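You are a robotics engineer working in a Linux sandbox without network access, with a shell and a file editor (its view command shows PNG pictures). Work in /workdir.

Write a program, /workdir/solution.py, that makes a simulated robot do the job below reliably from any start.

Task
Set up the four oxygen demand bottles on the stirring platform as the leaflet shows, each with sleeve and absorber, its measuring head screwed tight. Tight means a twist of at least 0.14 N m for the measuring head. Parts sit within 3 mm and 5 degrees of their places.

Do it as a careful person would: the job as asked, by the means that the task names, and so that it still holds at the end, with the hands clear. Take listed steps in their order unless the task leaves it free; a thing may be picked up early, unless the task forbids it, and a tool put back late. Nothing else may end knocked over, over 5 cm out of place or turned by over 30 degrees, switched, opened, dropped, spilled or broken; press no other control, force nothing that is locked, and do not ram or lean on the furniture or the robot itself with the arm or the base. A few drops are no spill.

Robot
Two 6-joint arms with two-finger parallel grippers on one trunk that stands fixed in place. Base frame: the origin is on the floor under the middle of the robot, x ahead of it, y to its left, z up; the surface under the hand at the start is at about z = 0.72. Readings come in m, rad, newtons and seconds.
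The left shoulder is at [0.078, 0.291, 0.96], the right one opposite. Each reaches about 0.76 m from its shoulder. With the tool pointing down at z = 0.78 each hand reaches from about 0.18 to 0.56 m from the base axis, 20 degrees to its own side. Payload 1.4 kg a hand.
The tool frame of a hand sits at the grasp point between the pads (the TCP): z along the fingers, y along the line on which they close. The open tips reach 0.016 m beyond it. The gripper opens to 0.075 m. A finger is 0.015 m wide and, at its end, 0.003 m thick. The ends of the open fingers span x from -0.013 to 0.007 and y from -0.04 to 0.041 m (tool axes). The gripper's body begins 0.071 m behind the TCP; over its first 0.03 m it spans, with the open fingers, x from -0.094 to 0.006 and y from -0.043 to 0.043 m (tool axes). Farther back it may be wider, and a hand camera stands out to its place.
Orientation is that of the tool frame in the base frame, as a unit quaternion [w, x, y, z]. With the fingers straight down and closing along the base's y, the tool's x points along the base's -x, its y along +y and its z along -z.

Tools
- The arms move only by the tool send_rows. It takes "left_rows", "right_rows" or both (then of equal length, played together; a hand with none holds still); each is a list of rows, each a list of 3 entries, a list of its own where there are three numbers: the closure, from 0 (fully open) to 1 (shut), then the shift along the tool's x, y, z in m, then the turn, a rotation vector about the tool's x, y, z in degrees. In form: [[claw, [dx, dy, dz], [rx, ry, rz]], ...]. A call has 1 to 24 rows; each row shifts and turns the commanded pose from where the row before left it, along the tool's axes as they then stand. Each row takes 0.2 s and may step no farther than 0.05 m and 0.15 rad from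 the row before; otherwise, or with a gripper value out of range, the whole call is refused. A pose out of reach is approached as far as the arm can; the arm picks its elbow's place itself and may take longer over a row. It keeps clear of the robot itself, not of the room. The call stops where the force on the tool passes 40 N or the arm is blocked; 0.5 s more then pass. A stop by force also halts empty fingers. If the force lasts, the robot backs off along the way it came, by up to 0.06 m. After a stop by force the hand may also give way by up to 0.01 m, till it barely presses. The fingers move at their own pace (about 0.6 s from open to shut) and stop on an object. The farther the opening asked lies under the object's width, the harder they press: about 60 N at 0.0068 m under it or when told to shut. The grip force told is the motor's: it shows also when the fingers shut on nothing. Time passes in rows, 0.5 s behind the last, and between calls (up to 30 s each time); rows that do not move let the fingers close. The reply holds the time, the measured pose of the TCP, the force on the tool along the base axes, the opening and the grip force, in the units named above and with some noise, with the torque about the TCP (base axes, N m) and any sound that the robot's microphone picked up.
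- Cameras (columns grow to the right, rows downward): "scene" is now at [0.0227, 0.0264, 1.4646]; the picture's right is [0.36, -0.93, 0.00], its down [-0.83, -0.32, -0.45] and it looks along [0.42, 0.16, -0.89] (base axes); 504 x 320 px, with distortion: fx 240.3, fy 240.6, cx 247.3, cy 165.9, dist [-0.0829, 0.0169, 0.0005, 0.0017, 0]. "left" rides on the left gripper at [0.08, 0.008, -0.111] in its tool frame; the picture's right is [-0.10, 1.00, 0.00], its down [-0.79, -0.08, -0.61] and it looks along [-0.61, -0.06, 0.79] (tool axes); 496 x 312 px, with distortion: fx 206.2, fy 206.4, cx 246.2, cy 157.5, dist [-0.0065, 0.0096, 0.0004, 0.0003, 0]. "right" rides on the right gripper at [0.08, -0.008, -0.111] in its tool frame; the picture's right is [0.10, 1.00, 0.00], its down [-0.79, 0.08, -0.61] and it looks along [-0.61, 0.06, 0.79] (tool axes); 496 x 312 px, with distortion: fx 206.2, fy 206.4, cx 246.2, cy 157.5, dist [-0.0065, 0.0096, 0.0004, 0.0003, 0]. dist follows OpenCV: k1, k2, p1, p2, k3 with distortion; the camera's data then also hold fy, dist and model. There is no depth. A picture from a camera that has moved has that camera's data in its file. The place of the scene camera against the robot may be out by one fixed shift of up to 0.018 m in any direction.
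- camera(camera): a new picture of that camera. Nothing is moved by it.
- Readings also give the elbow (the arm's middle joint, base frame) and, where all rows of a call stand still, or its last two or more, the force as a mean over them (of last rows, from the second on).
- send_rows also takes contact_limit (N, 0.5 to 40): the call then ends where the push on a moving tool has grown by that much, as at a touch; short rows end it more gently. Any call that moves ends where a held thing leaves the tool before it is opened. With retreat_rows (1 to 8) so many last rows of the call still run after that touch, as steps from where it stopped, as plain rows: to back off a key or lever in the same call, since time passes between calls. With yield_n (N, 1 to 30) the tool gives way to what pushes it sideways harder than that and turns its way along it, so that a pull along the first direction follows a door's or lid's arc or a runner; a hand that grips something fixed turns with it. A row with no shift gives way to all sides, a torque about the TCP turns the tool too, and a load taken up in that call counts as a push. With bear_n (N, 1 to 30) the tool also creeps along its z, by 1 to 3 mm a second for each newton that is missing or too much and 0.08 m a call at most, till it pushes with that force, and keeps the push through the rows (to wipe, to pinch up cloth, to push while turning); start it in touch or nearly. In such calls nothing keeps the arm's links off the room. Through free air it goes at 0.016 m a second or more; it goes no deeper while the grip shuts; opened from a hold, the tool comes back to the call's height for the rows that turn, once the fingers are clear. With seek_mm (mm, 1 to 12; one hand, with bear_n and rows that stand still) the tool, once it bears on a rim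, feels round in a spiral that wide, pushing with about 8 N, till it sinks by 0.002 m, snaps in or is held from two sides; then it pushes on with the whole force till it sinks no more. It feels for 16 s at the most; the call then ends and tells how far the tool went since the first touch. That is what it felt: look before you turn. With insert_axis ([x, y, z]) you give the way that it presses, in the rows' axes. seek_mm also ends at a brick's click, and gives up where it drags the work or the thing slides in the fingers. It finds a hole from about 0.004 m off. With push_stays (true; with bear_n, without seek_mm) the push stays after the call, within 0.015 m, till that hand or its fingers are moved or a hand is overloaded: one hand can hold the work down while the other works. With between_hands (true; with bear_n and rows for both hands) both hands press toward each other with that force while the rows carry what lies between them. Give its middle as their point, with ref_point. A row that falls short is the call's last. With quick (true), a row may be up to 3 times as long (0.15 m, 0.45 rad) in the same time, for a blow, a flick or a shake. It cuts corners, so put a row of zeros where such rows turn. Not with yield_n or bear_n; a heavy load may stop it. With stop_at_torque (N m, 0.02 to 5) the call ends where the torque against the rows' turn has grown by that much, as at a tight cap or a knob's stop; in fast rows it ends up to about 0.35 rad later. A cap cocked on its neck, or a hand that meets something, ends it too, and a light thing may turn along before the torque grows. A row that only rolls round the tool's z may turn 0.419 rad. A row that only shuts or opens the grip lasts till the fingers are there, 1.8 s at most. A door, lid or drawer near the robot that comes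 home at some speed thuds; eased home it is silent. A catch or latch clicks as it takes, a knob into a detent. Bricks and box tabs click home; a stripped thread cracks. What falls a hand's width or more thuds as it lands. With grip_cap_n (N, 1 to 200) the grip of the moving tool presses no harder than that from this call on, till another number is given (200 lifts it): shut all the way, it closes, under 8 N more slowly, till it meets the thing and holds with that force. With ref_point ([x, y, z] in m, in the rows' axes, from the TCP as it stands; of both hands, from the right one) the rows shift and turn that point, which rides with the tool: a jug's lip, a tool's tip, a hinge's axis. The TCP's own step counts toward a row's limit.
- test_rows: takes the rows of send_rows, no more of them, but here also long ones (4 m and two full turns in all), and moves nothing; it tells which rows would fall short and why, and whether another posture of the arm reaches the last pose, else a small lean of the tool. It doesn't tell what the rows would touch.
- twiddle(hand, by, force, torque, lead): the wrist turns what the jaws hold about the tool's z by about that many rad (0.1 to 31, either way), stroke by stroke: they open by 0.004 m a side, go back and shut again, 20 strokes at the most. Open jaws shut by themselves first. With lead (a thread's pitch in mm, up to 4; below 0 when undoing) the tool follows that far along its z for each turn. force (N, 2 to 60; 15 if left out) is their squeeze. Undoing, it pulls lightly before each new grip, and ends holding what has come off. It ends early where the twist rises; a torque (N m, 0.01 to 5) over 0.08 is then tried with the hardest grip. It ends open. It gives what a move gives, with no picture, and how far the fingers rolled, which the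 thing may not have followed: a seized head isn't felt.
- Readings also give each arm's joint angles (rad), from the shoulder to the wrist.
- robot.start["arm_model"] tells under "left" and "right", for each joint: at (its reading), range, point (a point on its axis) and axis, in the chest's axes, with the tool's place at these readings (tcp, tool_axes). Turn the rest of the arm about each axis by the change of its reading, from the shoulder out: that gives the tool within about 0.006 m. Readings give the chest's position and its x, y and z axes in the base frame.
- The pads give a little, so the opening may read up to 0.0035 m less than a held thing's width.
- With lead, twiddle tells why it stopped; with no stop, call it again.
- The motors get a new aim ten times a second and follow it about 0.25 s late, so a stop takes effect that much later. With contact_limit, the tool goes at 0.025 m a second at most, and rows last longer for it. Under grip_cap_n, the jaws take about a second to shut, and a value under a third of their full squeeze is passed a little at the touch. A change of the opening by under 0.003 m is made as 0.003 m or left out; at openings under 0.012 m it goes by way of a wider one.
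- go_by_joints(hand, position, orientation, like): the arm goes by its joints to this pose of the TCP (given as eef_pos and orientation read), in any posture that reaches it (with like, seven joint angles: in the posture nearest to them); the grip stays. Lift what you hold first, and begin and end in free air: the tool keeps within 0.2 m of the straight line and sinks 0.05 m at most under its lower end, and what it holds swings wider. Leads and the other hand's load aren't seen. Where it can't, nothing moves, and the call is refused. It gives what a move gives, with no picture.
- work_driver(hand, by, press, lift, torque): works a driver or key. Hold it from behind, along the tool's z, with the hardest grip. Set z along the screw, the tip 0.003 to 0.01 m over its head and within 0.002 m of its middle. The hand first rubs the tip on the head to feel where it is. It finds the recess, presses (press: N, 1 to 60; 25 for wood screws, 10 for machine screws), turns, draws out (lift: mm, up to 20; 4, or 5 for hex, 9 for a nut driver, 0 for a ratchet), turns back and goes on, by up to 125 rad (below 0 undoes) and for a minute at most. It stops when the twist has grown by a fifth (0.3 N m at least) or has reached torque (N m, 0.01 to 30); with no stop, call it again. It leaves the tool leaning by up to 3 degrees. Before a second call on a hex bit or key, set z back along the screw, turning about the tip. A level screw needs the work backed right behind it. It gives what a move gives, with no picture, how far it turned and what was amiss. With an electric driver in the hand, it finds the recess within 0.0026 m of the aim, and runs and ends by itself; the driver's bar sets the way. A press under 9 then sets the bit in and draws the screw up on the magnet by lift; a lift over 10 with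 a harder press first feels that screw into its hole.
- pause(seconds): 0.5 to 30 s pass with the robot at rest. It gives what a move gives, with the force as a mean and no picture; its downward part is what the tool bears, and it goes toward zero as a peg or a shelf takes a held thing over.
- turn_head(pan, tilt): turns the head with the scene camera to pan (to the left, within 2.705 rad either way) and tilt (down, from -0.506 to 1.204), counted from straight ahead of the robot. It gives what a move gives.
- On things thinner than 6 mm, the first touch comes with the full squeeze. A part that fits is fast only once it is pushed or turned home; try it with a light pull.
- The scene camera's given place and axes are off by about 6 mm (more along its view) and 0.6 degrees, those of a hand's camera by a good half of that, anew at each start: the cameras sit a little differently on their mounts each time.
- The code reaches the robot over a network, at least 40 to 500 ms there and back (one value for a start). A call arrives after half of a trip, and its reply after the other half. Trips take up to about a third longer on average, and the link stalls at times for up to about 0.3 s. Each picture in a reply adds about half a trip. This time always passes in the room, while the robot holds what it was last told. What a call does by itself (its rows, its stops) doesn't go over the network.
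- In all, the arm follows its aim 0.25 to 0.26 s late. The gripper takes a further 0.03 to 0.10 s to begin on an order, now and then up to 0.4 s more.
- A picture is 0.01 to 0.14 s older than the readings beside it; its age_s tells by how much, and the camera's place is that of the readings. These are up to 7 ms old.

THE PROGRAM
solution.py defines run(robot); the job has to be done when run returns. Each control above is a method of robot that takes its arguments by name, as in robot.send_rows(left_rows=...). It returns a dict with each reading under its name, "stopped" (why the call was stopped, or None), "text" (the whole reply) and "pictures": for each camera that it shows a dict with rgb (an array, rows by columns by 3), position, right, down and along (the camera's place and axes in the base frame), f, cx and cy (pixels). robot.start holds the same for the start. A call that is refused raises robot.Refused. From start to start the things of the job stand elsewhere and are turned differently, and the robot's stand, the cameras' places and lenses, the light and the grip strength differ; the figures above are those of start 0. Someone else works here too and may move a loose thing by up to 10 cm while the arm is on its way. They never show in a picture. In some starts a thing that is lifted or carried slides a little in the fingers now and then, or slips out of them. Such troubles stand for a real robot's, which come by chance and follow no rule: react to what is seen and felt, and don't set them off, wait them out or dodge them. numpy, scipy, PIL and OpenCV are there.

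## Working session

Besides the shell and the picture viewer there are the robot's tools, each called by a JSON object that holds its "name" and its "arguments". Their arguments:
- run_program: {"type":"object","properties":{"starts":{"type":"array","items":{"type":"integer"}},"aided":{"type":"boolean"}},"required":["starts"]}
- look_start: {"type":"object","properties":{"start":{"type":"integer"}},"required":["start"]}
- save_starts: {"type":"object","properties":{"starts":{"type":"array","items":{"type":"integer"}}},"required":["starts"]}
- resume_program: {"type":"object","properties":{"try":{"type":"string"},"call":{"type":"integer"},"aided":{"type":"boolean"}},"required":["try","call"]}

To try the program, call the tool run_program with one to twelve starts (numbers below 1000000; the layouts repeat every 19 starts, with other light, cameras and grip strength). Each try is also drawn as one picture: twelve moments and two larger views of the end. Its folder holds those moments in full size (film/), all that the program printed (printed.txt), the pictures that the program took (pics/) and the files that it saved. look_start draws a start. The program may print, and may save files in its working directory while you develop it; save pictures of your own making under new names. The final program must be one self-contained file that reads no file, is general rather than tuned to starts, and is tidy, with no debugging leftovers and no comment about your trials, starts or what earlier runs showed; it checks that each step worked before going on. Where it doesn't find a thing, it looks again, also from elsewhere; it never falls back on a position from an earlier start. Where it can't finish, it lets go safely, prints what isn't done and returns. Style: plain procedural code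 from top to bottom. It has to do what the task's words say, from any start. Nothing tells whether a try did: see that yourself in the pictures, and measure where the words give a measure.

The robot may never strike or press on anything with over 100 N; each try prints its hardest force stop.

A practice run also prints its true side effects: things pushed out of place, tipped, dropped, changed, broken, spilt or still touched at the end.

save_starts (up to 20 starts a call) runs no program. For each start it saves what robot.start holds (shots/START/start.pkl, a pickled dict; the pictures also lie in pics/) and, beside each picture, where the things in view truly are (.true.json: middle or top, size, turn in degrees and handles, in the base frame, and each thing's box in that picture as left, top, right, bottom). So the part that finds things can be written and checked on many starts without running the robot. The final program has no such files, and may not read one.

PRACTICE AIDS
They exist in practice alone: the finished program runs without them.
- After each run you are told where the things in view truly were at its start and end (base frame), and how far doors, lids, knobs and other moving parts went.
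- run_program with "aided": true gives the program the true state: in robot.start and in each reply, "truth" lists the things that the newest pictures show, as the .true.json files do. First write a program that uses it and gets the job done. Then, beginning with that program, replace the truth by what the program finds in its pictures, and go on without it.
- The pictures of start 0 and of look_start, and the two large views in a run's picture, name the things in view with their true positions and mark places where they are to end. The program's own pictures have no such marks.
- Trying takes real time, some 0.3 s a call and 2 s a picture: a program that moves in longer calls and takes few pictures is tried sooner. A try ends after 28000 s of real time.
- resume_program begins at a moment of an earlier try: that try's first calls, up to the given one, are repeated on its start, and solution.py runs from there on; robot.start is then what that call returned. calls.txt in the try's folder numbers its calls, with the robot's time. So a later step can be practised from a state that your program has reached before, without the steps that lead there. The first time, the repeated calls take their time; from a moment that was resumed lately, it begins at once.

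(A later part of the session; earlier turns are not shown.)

```bash
cd /workdir && wc -l src/*.py && cat e22.py && ls runs | tail -8 && grep -n -E "TOPPLED|new |missing|recover|mark" runs/037_start2021/dev.txt | cut -c1-220 | tail -40
```

```text
  237 src/a_head.py
  160 src/b_belief.py
  626 src/c_vision.py
  184 src/d_motion.py
  252 src/e_plan.py
  119 src/f_survey.py
  361 src/g_handle.py
   50 src/h_run.py
 1989 total


def topple(part, lean, angle, rise=0.0):
    kind = part['kind']; start, axis = foot_and_axis(part)
    frame = tool(np.radians(angle), np.radians(180 - lean))
    here = grip_costs(kind, start, axis, obstacles([start]))
    spots = bare_spots(overview(), part, frame[:, 2])
    spots = spots[np.argsort(distance(spots, start))[:60]]
    best = min((dict(best_carry(start, here, stop, grip_costs(kind, stop, frame[:, 2], obstacles([start]))), frame=frame) for stop in resting_feet(kind, spots, frame[:, 2]) + UP * rise), key=lambda c: c['cost'], default={'cost': np.inf})
    ok = np.isfinite(best['cost']) and carry_out(part, None, best)
    say('TOPPLED', ok, kind, lean, angle, best['cost'])
    return ok


def nearest(kind):
    return min([t for t in loose(kind) if upright(t['frame'][:, 2])], key=lambda t: np.hypot(*(foot(t)[:2] - [0.35, 0.0])))


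def dev_main(robot):
    wake_up(robot)
    survey()
    rng = np.random.default_rng(int(abs(robot.start['left_eef_pos'][0]) * 1e4))
    DEV['most'] = 9
    for kind, lean, rise in (('head', 90, 0), ('head', 90, 0), ('sleeve', 80.5, 0.004), ('bottle', 90, 0), ('absorber', 90, 0.012)):
        part = nearest(kind)
        for _ in range(6):
            if topple(part, lean, rng.uniform(0, 360), rise) or not any(t is part for t in things) or not upright(part['frame'][:, 2]):
                break
    lying = [t for t in loose('head') if not upright(t['frame'][:, 2])]
    if lying:
        topple(lying[0], 180, 0)
    for t in [t for t in things if not upright(t['frame'][:, 2])]:
        forget(t)
    mark()
    print('marked', len(DEV['log']), end='; ')
    review()
    mark()
    print('found', len(DEV['log']), missing(), end='; ')
034_start2016
034_start2019
034_start2020
034_start2021
034_start2024
035_start2008
037_start2012
037_start2021
2:#6 new r0 [0.485 0.22  0.748] [0. 0. 1.] [0.8]
3:#6 new r1 [0.485 0.125 0.748] [0. 0. 1.] [0.78]
4:#6 new r2 [0.485 0.305 0.748] [0. 0. 1.] [0.78]
5:#6 new r3 [0.485 0.04  0.748] [0. 0. 1.] [0.77]
6:#6 new h4 [ 0.305 -0.23   0.72 ] [0. 0. 1.] [0.91]
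7:#6 new h5 [ 0.475 -0.21   0.72 ] [0. 0. 1.] [0.9]
8:#6 new h6 [ 0.495 -0.105  0.72 ] [0. 0. 1.] [0.94]
9:#6 new h7 [ 0.595 -0.15   0.72 ] [0. 0. 1.] [0.97]
10:#6 new s8 [ 0.37  -0.085  0.72 ] [0. 0. 1.] [0.83]
11:#6 new s9 [0.385 0.085 0.72 ] [0. 0. 1.] [0.73]
12:#6 new s10 [0.59  0.205 0.72 ] [0. 0. 1.] [0.87]
13:#6 new s11 [0.39 0.48 0.72] [0. 0. 1.] [0.9]
14:#6 new b12 [0.525 0.535 0.72 ] [0. 0. 1.] [0.91]
15:#6 new b13 [0.53 0.71 0.72] [0. 0. 1.] [0.89]
16:#6 new b14 [0.27  0.505 0.72 ] [0. 0. 1.] [0.89]
17:#6 new b15 [0.65 0.47 0.72] [0. 0. 1.] [0.89]
27:#24 new a16 [0.2675 0.0025 0.727 ] [0. 0. 1.] [1.16 0.98 0.96 0.95 0.92]
28:#24 new a17 [0.2625 0.045  0.727 ] [0. 0. 1.] [1.17 1.11 1.   0.94]
29:#24 new a18 [0.2575 0.0875 0.727 ] [0. 0. 1.] [1.17 1.06 1.01 0.79]
30:#24 new a19 [0.2525 0.13   0.727 ] [0. 0. 1.] [1.1  1.02 1.04 0.88]
49:#73 TOPPLED True head 90 263.0908972867781 4.875061493513685
67:#129 TOPPLED True head 90 157.25660555242536 2.4504279513793583
85:#170 TOPPLED True sleeve 80.5 346.17475642984374 1.61992161419038
101:#217 TOPPLED True bottle 90 300.92014318551287 1.5787471651049139
119:#260 TOPPLED True absorber 90 316.4521473804012 1.8245151998781248
121:#265 TOPPLED False head 180 0 inf
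131:#284 new h20 [0.5124 0.4669 0.7459] [-0.09 -1.   -0.  ] [0.86 0.95 0.95 0.77 0.55 0.87]
134:#290 new h21 [0.51   0.467  0.7459] [-0. -1. -0.] [0.85 0.8  0.79 0.55 0.81 0.65 0.52]
135:#290 new s22 [ 0.3374 -0.143   0.7293] [ 0.98 -0.09  0.17] [1.02 0.98 0.95 1.01 0.86 0.86]
138:#300 new s23 [ 0.3424 -0.143   0.7293] [ 0.98 -0.09  0.17] [1.02 0.99 1.01 1.   0.92 0.89 0.82 1.01 0.9 ]
139:#300 new a24 [ 0.3723 -0.2148  0.7259] [ 0.71 -0.71 -0.  ] [0.84 0.82 0.95 0.81 0.66 0.98 0.69]
142:#309 new a25 [ 0.3723 -0.2148  0.7259] [ 0.71 -0.71 -0.  ] [0.84 0.83 0.95 0.81 0.67 0.98 0.7  0.89 0.64]
147:#320 new b26 [0.2238 0.5291 0.7468] [ 0.5  -0.87 -0.  ] [0.96 0.89 0.59 0.54 0.46 1.   0.93]
150:#326 new b27 [0.2238 0.5291 0.7468] [ 0.5  -0.87 -0.  ] [0.96 0.89 0.59 0.54 0.46 1.   0.93 0.83 0.56]
154:#335 new h28 [0.4254 0.5808 0.7459] [-0.94  0.34 -0.  ] [0.85 1.   0.47 0.73 0.62 0.65 0.74 0.82 0.93 0.87 0.93 0.73]
157:#341 new h29 [0.4204 0.5758 0.7459] [-0.94  0.34 -0.  ] [0.84 1.02 0.46 0.71 0.59 0.6  0.78 0.84 0.95 0.85 0.96 0.74 0.99 0.74]
```

```bash
cd /workdir && cat src/a_head.py src/b_belief.py
```

```text
"""Set up four oxygen demand bottles on the stirring platform.

The parts are found in the pictures by colour and outline. One Kalman filter holds their places
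together with the errors of the arms and cameras, and every picture refines it. Following the
leaflet, the bottles go into the rings, the sleeves into the necks and the absorbers into the
sleeves; then each head is run down its thread and tightened while the other hand holds the bottle.
"""
import itertools

import cv2
import numpy as np
from scipy.linalg import block_diag
from scipy.spatial.transform import Rotation

UP = np.array([0.0, 0.0, 1.0])
TABLE = 0.72
SIDE = {'left': 1.0, 'right': -1.0}
OTHER = {'left': 'right', 'right': 'left'}

# Every part is round. Profiles are (radius, height) in mm, from the foot up the outside.
PROFILE = {kind: np.array(points) / 1000 for kind, points in {
    'ring': [[29, 0], [35.1, 0], [35.1, 14], [30.7, 14], [29, 0]],
    'head': [[0, 0], [22.4, 0], [23.65, 1], [23.65, 17], [25.85, 17.1], [25.9, 49.8], [23, 54],
             [0, 54]],
    'sleeve': [[0, 0], [6.9, 0], [9.7, 4.5], [9.7, 34.1], [15.1, 34.1], [15.1, 37], [10.9, 37],
               [10.9, 46], [7.8, 46], [6.5, 45], [6.5, 4], [0, 4]],
    'bottle': [[0, 0], [24.6, 0], [26.8, 1.9], [26.8, 82.4], [24.2, 91], [19.3, 99], [14.7, 104.5],
               [14.9, 112.5], [15.5, 113], [15.5, 122], [14.7, 125], [11.5, 125], [11.5, 100],
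               [0, 100]],
    'absorber': [[0, 0], [5.93, 0], [5.93, 49.5], [5.5, 50], [0, 50]],
}.items()}
CREASES = {'ring': [1, 2, 3], 'head': [4], 'sleeve': [8], 'bottle': [11], 'absorber': []}
STRIPES = {'absorber': np.arange(0.008, 0.033, 0.004)}
SOFTNESS = {'ring': 0.0002, 'head': 0.0002, 'sleeve': 0.0002, 'bottle': 0.0005, 'absorber': 0.0001}
RADIUS = {kind: profile[:, 0].max() for kind, profile in PROFILE.items()}
HEIGHT = {kind: profile[:, 1].max() for kind, profile in PROFILE.items()}
LEVEL = {'ring': TABLE + 0.028, 'head': TABLE, 'sleeve': TABLE, 'bottle': TABLE,
         'absorber': TABLE + 0.007}

# The angles from upright at which a fallen part may come to rest.
FALLEN = {'ring': [], 'bottle': [90], 'sleeve': [80.5], 'absorber': [90], 'head': [90, 180]}

# How a part is held: the closure before the grip, the squeeze, the least opening in the grip, its
# weight, how far above the grip the hand is clear of it, and how far the grip's height may be out.
GRIP = {kind: dict(zip(('claw', 'squeeze', 'least', 'weight', 'hover', 'leeway'), values))
        for kind, values in {'bottle': (0.0, 60, 0.04, 2.5, 0.08, 0.004),
                             'sleeve': (0.3, 3, 0.008, 0.0, 0.045, 0.0015),
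                             'absorber': (0.5, 10, 0.006, 0.0, 0.035, 0.0012),
                             'head': (0.0, 60, 0.04, 0.6, 0.05, 0.0025)}.items()}

# What a part goes onto; the height of its foot over that thing's foot when it is clear of it, at
# its rim, to be let go and at rest; and how far from the middle it may be lowered.
FIT = {kind: dict(zip(('on', 'clear', 'rim', 'let go', 'rest', 'aside'), values)) for kind, values in {
    'bottle': ('ring', 0.014, 0.014, -0.002, 0.0, 0.0013),
    'sleeve': ('bottle', 0.125, 0.125, 0.099, 0.091, 0.0012),
    'absorber': ('sleeve', 0.046, 0.046, 0.011, 0.004, 0.0007),
    'head': ('bottle', 0.145, 0.128, 0.116, 0.119, 0.001)}.items()}
SCREWED_HEIGHT, THREAD_TURN, THREAD_LEAD = 0.111, 4 * np.pi, 0.004 / (2 * np.pi)

# The arms, in joint angles from the shoulder to the wrist.
LOWEST = np.array([-1.7, -1.4, 0.48, -1.47, 0.25, -1.95])
HIGHEST = np.array([2.0, 1.9, 2.85, 1.47, 2.9, 1.95])
STIFFNESS = np.array([80.0, 80.0, 80.0, 10.0, 10.0, 10.0])
FRICTION = np.radians([0.2, 0.55, 0.27, 0.2, 0.2, 0.2])
PLAY = np.radians([0.17, 0.08, 0.08, 0.12, 0.12, 0.12])
FULL_OPENING = 0.075

# A finger's outline as its camera sees it: x, distance outward from the pad, z (tool axes).
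FINGER = np.array([[6.7, 18.4, -39.3], [6.7, 11.4, -22.3], [6.7, 7, -11.4], [6.7, 2.46, 14.9],
                   [6.7, 0, 15.6], [-4.1, 0, 16.7], [-17.9, 0, 1.7], [-44.5, 0, -40.3]]) / 1000

# Balls that cover the hand: x, y, z, radius. Those of a finger count y from its pad.
FINGER_BALLS = np.array([
    [1, 1.5, 13, 3], [3, 3, 2, 4], [-9, 3, 2, 4], [2, 5, -11, 6], [-17, 5, -11, 6], [0, 8, -24, 8],
    [-24, 7, -24, 8], [-4, 11, -39, 11], [-20, 11, -39, 11], [-34, 11, -39, 11], [-6, 12, -56, 13],
    [-28, 12, -56, 13], [-50, 12, -58, 13], [-76, 12, -62, 12]]) / 1000
PALM_BALLS = np.array(
    [[x, y, -76, 13] for x in (-5, -31, -57, -83) for y in (-32, 0, 32)]
    + [[-44, 0, z, 31] for z in (-105, -135, -166, -190)]
    + [[-82, 0, -92, 18], [-90, 0, -166, 36], [-108, 0, -166, 34], [83, 0, -117, 17]]
    + [[x, 0, -120, 8] for x in (5, 25, 45, 62)]) / 1000

# Obstacles are upright rounded boxes: x, y, heading, half length, half width, rounding, top.
CHEST = [0.0, 0.0, 0.0, 0.155, 0.43, 0.0, 0.86]
BODY = [[0.0, 0.0, 0.0, 0.155, 0.43, 0.015, 0.875], [0.0, 0.0, 0.0, 0.0, 0.0, 0.07, 1.5],
        [0.06, 0.3, 0.0, 0.0, 0.0, 0.075, 1.02], [0.06, -0.3, 0.0, 0.0, 0.0, 0.075, 1.02]]

job = {}
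belief = {}
arms = {}
things = []


# ---------------------------------------------------------------- geometry

def rotation(vector):
    return cv2.Rodrigues(np.array(vector, float))[0]


def unit(vectors):
    return vectors / (np.linalg.norm(vectors, axis=-1, keepdims=True) + 1e-12)


def ramp(value, zero, one):
    return np.clip((value - zero) / (one - zero), 0, 1).astype(np.float32)


def heading(angle):
    return np.stack([np.cos(angle), np.sin(angle), np.zeros_like(angle)], -1)


def bearing(start, end):
    return np.arctan2(end[..., 1] - start[..., 1], end[..., 0] - start[..., 0])


def distance(a, b):
    return np.hypot(a[..., 0] - b[..., 0], a[..., 1] - b[..., 1])


def shoulder(hand):
    return np.array([0.06, 0.3 * SIDE[hand], 0.96])


def tool(azimuth, tilt):
    """Tool axes with a level closing line; the fingers lean from straight down toward azimuth."""
    azimuth, tilt = np.broadcast_arrays(azimuth, tilt)
    out, cos, sin = heading(azimuth), np.cos(tilt)[..., None], np.sin(tilt)[..., None]
    return np.stack([-out * cos - UP * sin, np.cross(UP, out), out * sin - UP * cos], -1)


def azimuth_and_tilt(axes):
    azimuth = np.arctan2(-axes[0, 1], axes[1, 1])
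    return azimuth, np.arctan2(axes[:, 2] @ heading(azimuth), -axes[2, 2])


def upright(axis):
    return axis[2] > 0.9


def pitch(axis, azimuth):
    """How far a part's axis leans from upright toward this azimuth."""
    return np.arctan2(heading(azimuth) @ axis, axis[2])


def aligned(axis, azimuth):
    """The nearest azimuth at which the fingers close squarely on a part with this axis."""
    if abs(axis[2]) > 0.9:
        return azimuth
    along = np.arctan2(axis[1], axis[0])
    return along + np.pi * np.round((azimuth - along) / np.pi)


def fallen_frames(kind, step):
    """The axes that a fallen part may have, at headings this many degrees apart."""
    return [tool(np.radians(angle), np.radians(180 - lean))
            for lean in FALLEN[kind] for angle in range(0, 360, step if lean < 180 else 360)]


def resting_feet(kind, spots, axis):
    """Where the foot of a part is if it rests on the bench with its middle over each spot."""
    depth = (PROFILE[kind] @ [np.hypot(*axis[:2]), -axis[2]]).max()
    level = LEVEL[kind] if upright(axis) else TABLE + depth
    return (spots - axis * HEIGHT[kind] / 2) * [1, 1, 0] + UP * level


def forward(hand, q):
    """The TCP, the tool axes and the Jacobian at these joint angles."""
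    side = SIDE[hand]
    steps = [(0, 0, 0), (0.02, 0, 0), (0, 0, 0.264), (0.245, 0, 0.06), (0.074, 0, 0), (0, 0, 0)]
    hinges = np.array([(0, 0, -side), (0, 1, 0), (0, 1, 0), (0, 1, 0), (0, 0, side), (-side, 0, 0)])
    point, axes, pivots, spins = shoulder(hand), np.eye(3), [], []
    for step, hinge, angle in zip(steps, hinges, q - np.radians([0, 0, 90, 0, 90, 0])):
        point = point + axes @ step
        pivots.append(point)
        spins.append(axes @ hinge)
        axes = axes @ rotation(hinge * angle)
    axes = axes @ rotation([0, np.pi / 2, 0])
    point = point + axes @ [0.044, 0, 0.1663]
    return point, axes, np.hstack([np.cross(spins, point - np.array(pivots)), spins]).T


def inverse(hand, point, axes):
    """Joint angles with the elbow up, for one pose or arrays of poses; a far pose is drawn in."""
    wrist = point - 0.1663 * axes[..., 2] - 0.044 * axes[..., 0] - shoulder(hand)
    swing = np.arctan2(wrist[..., 1], wrist[..., 0])
    out, across = heading(swing), heading(swing + np.pi / 2)
    x, z = [((axes[..., k] * out).sum(-1), (axes[..., k] * across).sum(-1), axes[..., 2, k])
            for k in (0, 2)]
    pitch = np.arctan2(z[0], z[2]) % (2 * np.pi) - np.pi / 2
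    yaw, cos, sin = np.arcsin(np.clip(z[1], -1, 1)), np.cos(pitch), np.sin(pitch)
    roll = np.arctan2(np.cos(yaw) * x[1] + np.sin(yaw) * (sin * x[2] - cos * x[0]),
                      -sin * x[0] - cos * x[2])
    reach = np.hypot(wrist[..., 0], wrist[..., 1]) - 0.02 - 0.074 * cos
    rise = wrist[..., 2] + 0.074 * sin
    upper, fore, crank = 0.264, np.hypot(0.245, 0.06), np.arctan2(0.06, 0.245)
    bend = np.arccos(np.clip((reach ** 2 + rise ** 2 - upper ** 2 - fore ** 2) / (2 * upper * fore),
                             -1, np.cos(LOWEST[2] - crank)))
    lift = np.arctan2(reach, rise) - np.arctan2(fore * np.sin(bend), upper + fore * np.cos(bend))
    elbow = bend + crank
    return np.stack([-SIDE[hand] * swing, lift, elbow, pitch - lift - elbow + np.pi / 2,
                     np.pi / 2 + SIDE[hand] * yaw, -SIDE[hand] * roll], -1)


def arm_balls(hand, point, axes, opening):
    """Centres and radii of the balls of the fingers, then of the palm, then of the forearm."""
    finger = FINGER_BALLS + [0, opening / 2, 0, 0]
    local = np.vstack([finger, finger * [1, -1, 1, 1], PALM_BALLS])
    q = inverse(hand, point, axes)
    out, lift, fore = heading(-SIDE[hand] * q[..., 0]), q[..., 1:2], q[..., 1:2] + q[..., 2:3]
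    elbow = shoulder(hand) + out * (0.02 + 0.264 * np.sin(lift)) + UP * 0.264 * np.cos(lift)
    root = elbow + 0.06 * (UP * np.sin(fore) - out * np.cos(fore))
    along = out * np.sin(fore) + UP * np.cos(fore)
    forearm = np.stack([elbow] + [root + along * d for d in (0.06, 0.12, 0.18, 0.245)], -2)
    centres = point[..., None, :] + local[:, :3] @ np.swapaxes(axes, -1, -2)
    return np.concatenate([centres, forearm], -2), np.r_[local[:, 3], .06, .045, .04, .04, .045]


def box_gap(centres, radii, boxes):
    """The least distance of each set of balls from the boxes."""
    x, y, angle, length, width, rounding, top = np.reshape(boxes, (-1, 7)).T
    dx, dy = centres[..., 0:1] - x, centres[..., 1:2] - y
    along = np.abs(dx * np.cos(angle) + dy * np.sin(angle)) - length
    across = np.abs(dy * np.cos(angle) - dx * np.sin(angle)) - width
    aside = np.hypot(np.maximum(along, 0), np.maximum(across, 0)) - rounding
    above = centres[..., 2:3] - top
    gap = np.hypot(np.maximum(aside, 0), np.maximum(above, 0))
    gap += np.minimum(np.maximum(aside, above), 0)
    return (gap.min(-1, initial=1.0) - radii).min(-1)


def ball_gap(centres, radii, other_centres, other_radii):
    """The least distance of each set of balls from one other set."""
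    squares = ((centres ** 2).sum(-1)[..., None] + (other_centres ** 2).sum(-1)
               - 2 * centres @ other_centres.T)
    return (np.sqrt(np.maximum(squares, 0)) - radii[:, None] - other_radii).min((-1, -2))


# ---------------------------------------------------------------- what the robot believes

def new_unknowns(mean, sigma):
    """Add numbers to the filter and return where they sit in it."""
    at = len(belief['mean']) + np.arange(len(mean))
    belief['mean'] = np.r_[belief['mean'], mean]
    belief['cov'] = block_diag(belief['cov'], np.diag(np.square(sigma)))
    return at


def loosen(at, sigma):
    belief['cov'][at, at] += np.square(sigma)


def restate(at, mean, sigma, slopes=None):
    """Replace some numbers; they follow the other unknowns by their slopes, give or take sigma."""
    slopes = np.zeros((len(at), len(belief['mean']))) if slopes is None else slopes
    link = slopes @ belief['cov']
    belief['mean'][at] = mean
    belief['cov'][at, :], belief['cov'][:, at] = link, link.T
    belief['cov'][np.ix_(at, at)] = link @ slopes.T + np.diag(np.square(sigma))


def begin_belief():
    """An arm's errors are 6 joint offsets, 6 that change as it moves, and shifts of tool and base."""
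    belief.update(mean=np.zeros(0), cov=np.zeros((0, 0)), spare=[])
    belief['scene'] = new_unknowns(np.zeros(6), [0.008] * 3 + [0.01] * 3)
    for hand in SIDE:
        sigma = np.r_[np.radians([0.5, 0.5, 0.5, 3, 3, 3]), PLAY, [0.003] * 3, 0.005, 0.005, 0.003]
        arms[hand] = {'at': new_unknowns(np.zeros(18), sigma), 'claw': 0.0, 'load': 0.0,
                      'borne': 0.0, 'bias': np.zeros(6), 'parked': False}


def take_readings(reply):
    """Store the arms' readings; the farther an arm has moved, the less is known of its play."""
    for hand, arm in arms.items():
        q = np.delete(reply[hand + '_joint angles'], 2)
        point, _, jacobian = forward(hand, q)
        lever = jacobian[:3]
        q += lever.T @ np.linalg.solve(lever @ lever.T + 0.01 * np.eye(3),
                                       reply[hand + '_eef_pos'] - point)
        moved = np.maximum(np.abs(q - arm.get('q', q)) - 0.001, 0)
        kept = np.exp(-moved.sum() - moved / [0.01, 0.3, 0.3, 0.3, 0.3, 0.3])
        at = arm['at'][6:12]
        belief['mean'][at] *= kept
        belief['cov'][at, :] *= kept[:, None]
        belief['cov'][:, at] *= kept
        loosen(at, PLAY * np.sqrt(1 - kept ** 2))
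        arm.update(q=q, opening=reply[hand + '_opening'], squeeze=reply[hand + '_grasp_force'],
                   twist=reply[hand + '_wrist_torque'][2])


def sag(hand, q, weight):
    """By how much the joints' aim must lead for the hand to carry this weight."""
    return forward(hand, q)[2][2] * weight / STIFFNESS if weight else np.zeros(6)


def joint_errors(hand):
    """True joint angles less those read, with the bending under the load."""
    arm = arms[hand]
    errors = belief['mean'][arm['at']]
    return errors[:6] + errors[6:12] - 0.18 * sag(hand, arm['q'], arm['borne'])


def true_pose(hand, q):
    """The true TCP, tool axes and Jacobian at these readings."""
    point, axes, jacobian = forward(hand, q + joint_errors(hand))
    errors = belief['mean'][arms[hand]['at']]
    return point + axes @ errors[12:15] + errors[15:], axes, jacobian


def hand_frame(hand):
    """The true TCP and tool axes, and how they shift and turn with each unknown of the filter."""
    point, axes, jacobian = true_pose(hand, arms[hand]['q'])
    slopes = np.zeros((6, len(belief['mean'])))
    slopes[:, arms[hand]['at']] = np.hstack([jacobian, jacobian, np.eye(6, 3) @ axes, np.eye(6, 3)])
    return point, axes, slopes


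def joints_for(hand, point, axes):
    """The readings at which the hand truly has this pose."""
    errors = belief['mean'][arms[hand]['at']]
    return inverse(hand, point - axes @ errors[12:15] - errors[15:], axes) - joint_errors(hand)


def joint_margin(hand, point, axes):
    """How far the joints stay from their limits at a pose; zero or less if it is out of reach."""
    q = joints_for(hand, point, axes)
    q[..., 2] += min(joint_errors(hand)[2], 0)
    return np.minimum(q - LOWEST, HIGHEST - q).min(-1)


def carried(slopes, lever):
    """The slopes of a frame, taken at a point that rides with it."""
    return np.vstack([slopes[:3] + np.cross(slopes[3:].T, lever).T, slopes[3:]])


def thing_frame(thing):
    """A thing's foot, its axes and their slopes; a held thing's numbers count from the hand."""
    x = belief['mean'][thing['at']]
    if thing['hand']:
        point, axes, slopes = hand_frame(thing['hand'])
    else:
        point, axes, slopes = np.zeros(3), np.eye(3), np.zeros((6, len(belief['mean'])))
    axes = axes @ thing['frame']
    slopes = carried(slopes, axes @ x[:3])
    slopes[:3, thing['at'][:3]] = axes
    slopes[3:, thing['at'][3:]] = axes[:, :2]
    return point + axes @ x[:3], axes @ rotation([x[3], x[4], 0]), slopes


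def looseness(thing):
    """The covariance by which a thing may shift and swing, on the bench or in the grip."""
    if thing['hand']:
        x, _, z = belief['mean'][thing['at'][:3]]
        swing = 0.04 * np.array([z, 0, -x, 0, 1])
        return np.diag([0.0015, 0.0002, 0.002, 0.003, 0]) ** 2 + np.outer(swing, swing)
    shift = np.diag([0.003, 0.003, 0.0005]) @ thing['frame'] @ np.eye(3, 5)
    up = thing['frame'][2]
    swing = 0.06 * np.r_[np.cross(up, [0, 0, -HEIGHT[thing['kind']] / 2]), up[:2]]
    return shift.T @ shift + np.outer(swing, swing)


def unsettle(thing, share=1.0):
    belief['cov'][np.ix_(thing['at'], thing['at'])] += share ** 2 * looseness(thing)


def foot(thing):
    return thing_frame(thing)[0] if thing['hand'] else thing['frame'] @ belief['mean'][thing['at'][:3]]


def foot_and_axis(thing):
    place, axes, _ = thing_frame(thing)
    return place, axes[:, 2]


def middle_of(thing):
    place, axis = foot_and_axis(thing)
    return place + axis * HEIGHT[thing['kind']] / 2


def rest_at(thing, place, frame, sigma, slopes):
    """Take a thing to rest at a place, which follows the other unknowns by its slopes."""
    thing.update(frame=frame, hand=None, on=None)
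    sigma = np.r_[np.abs(frame.T) @ sigma[:3], sigma[3] + 0.06 * np.abs(frame[2, :2])]
    restate(thing['at'], np.r_[place @ frame, 0, 0], sigma, np.eye(5, 3) @ frame.T @ slopes)


def every(kind):
    return [thing for thing in things if thing['kind'] == kind]


def loose(kind):
    return [thing for thing in every(kind) if not thing['on'] and not thing['hand']]


def held(hand):
    return next((thing for thing in things if thing['hand'] == hand), None)
```

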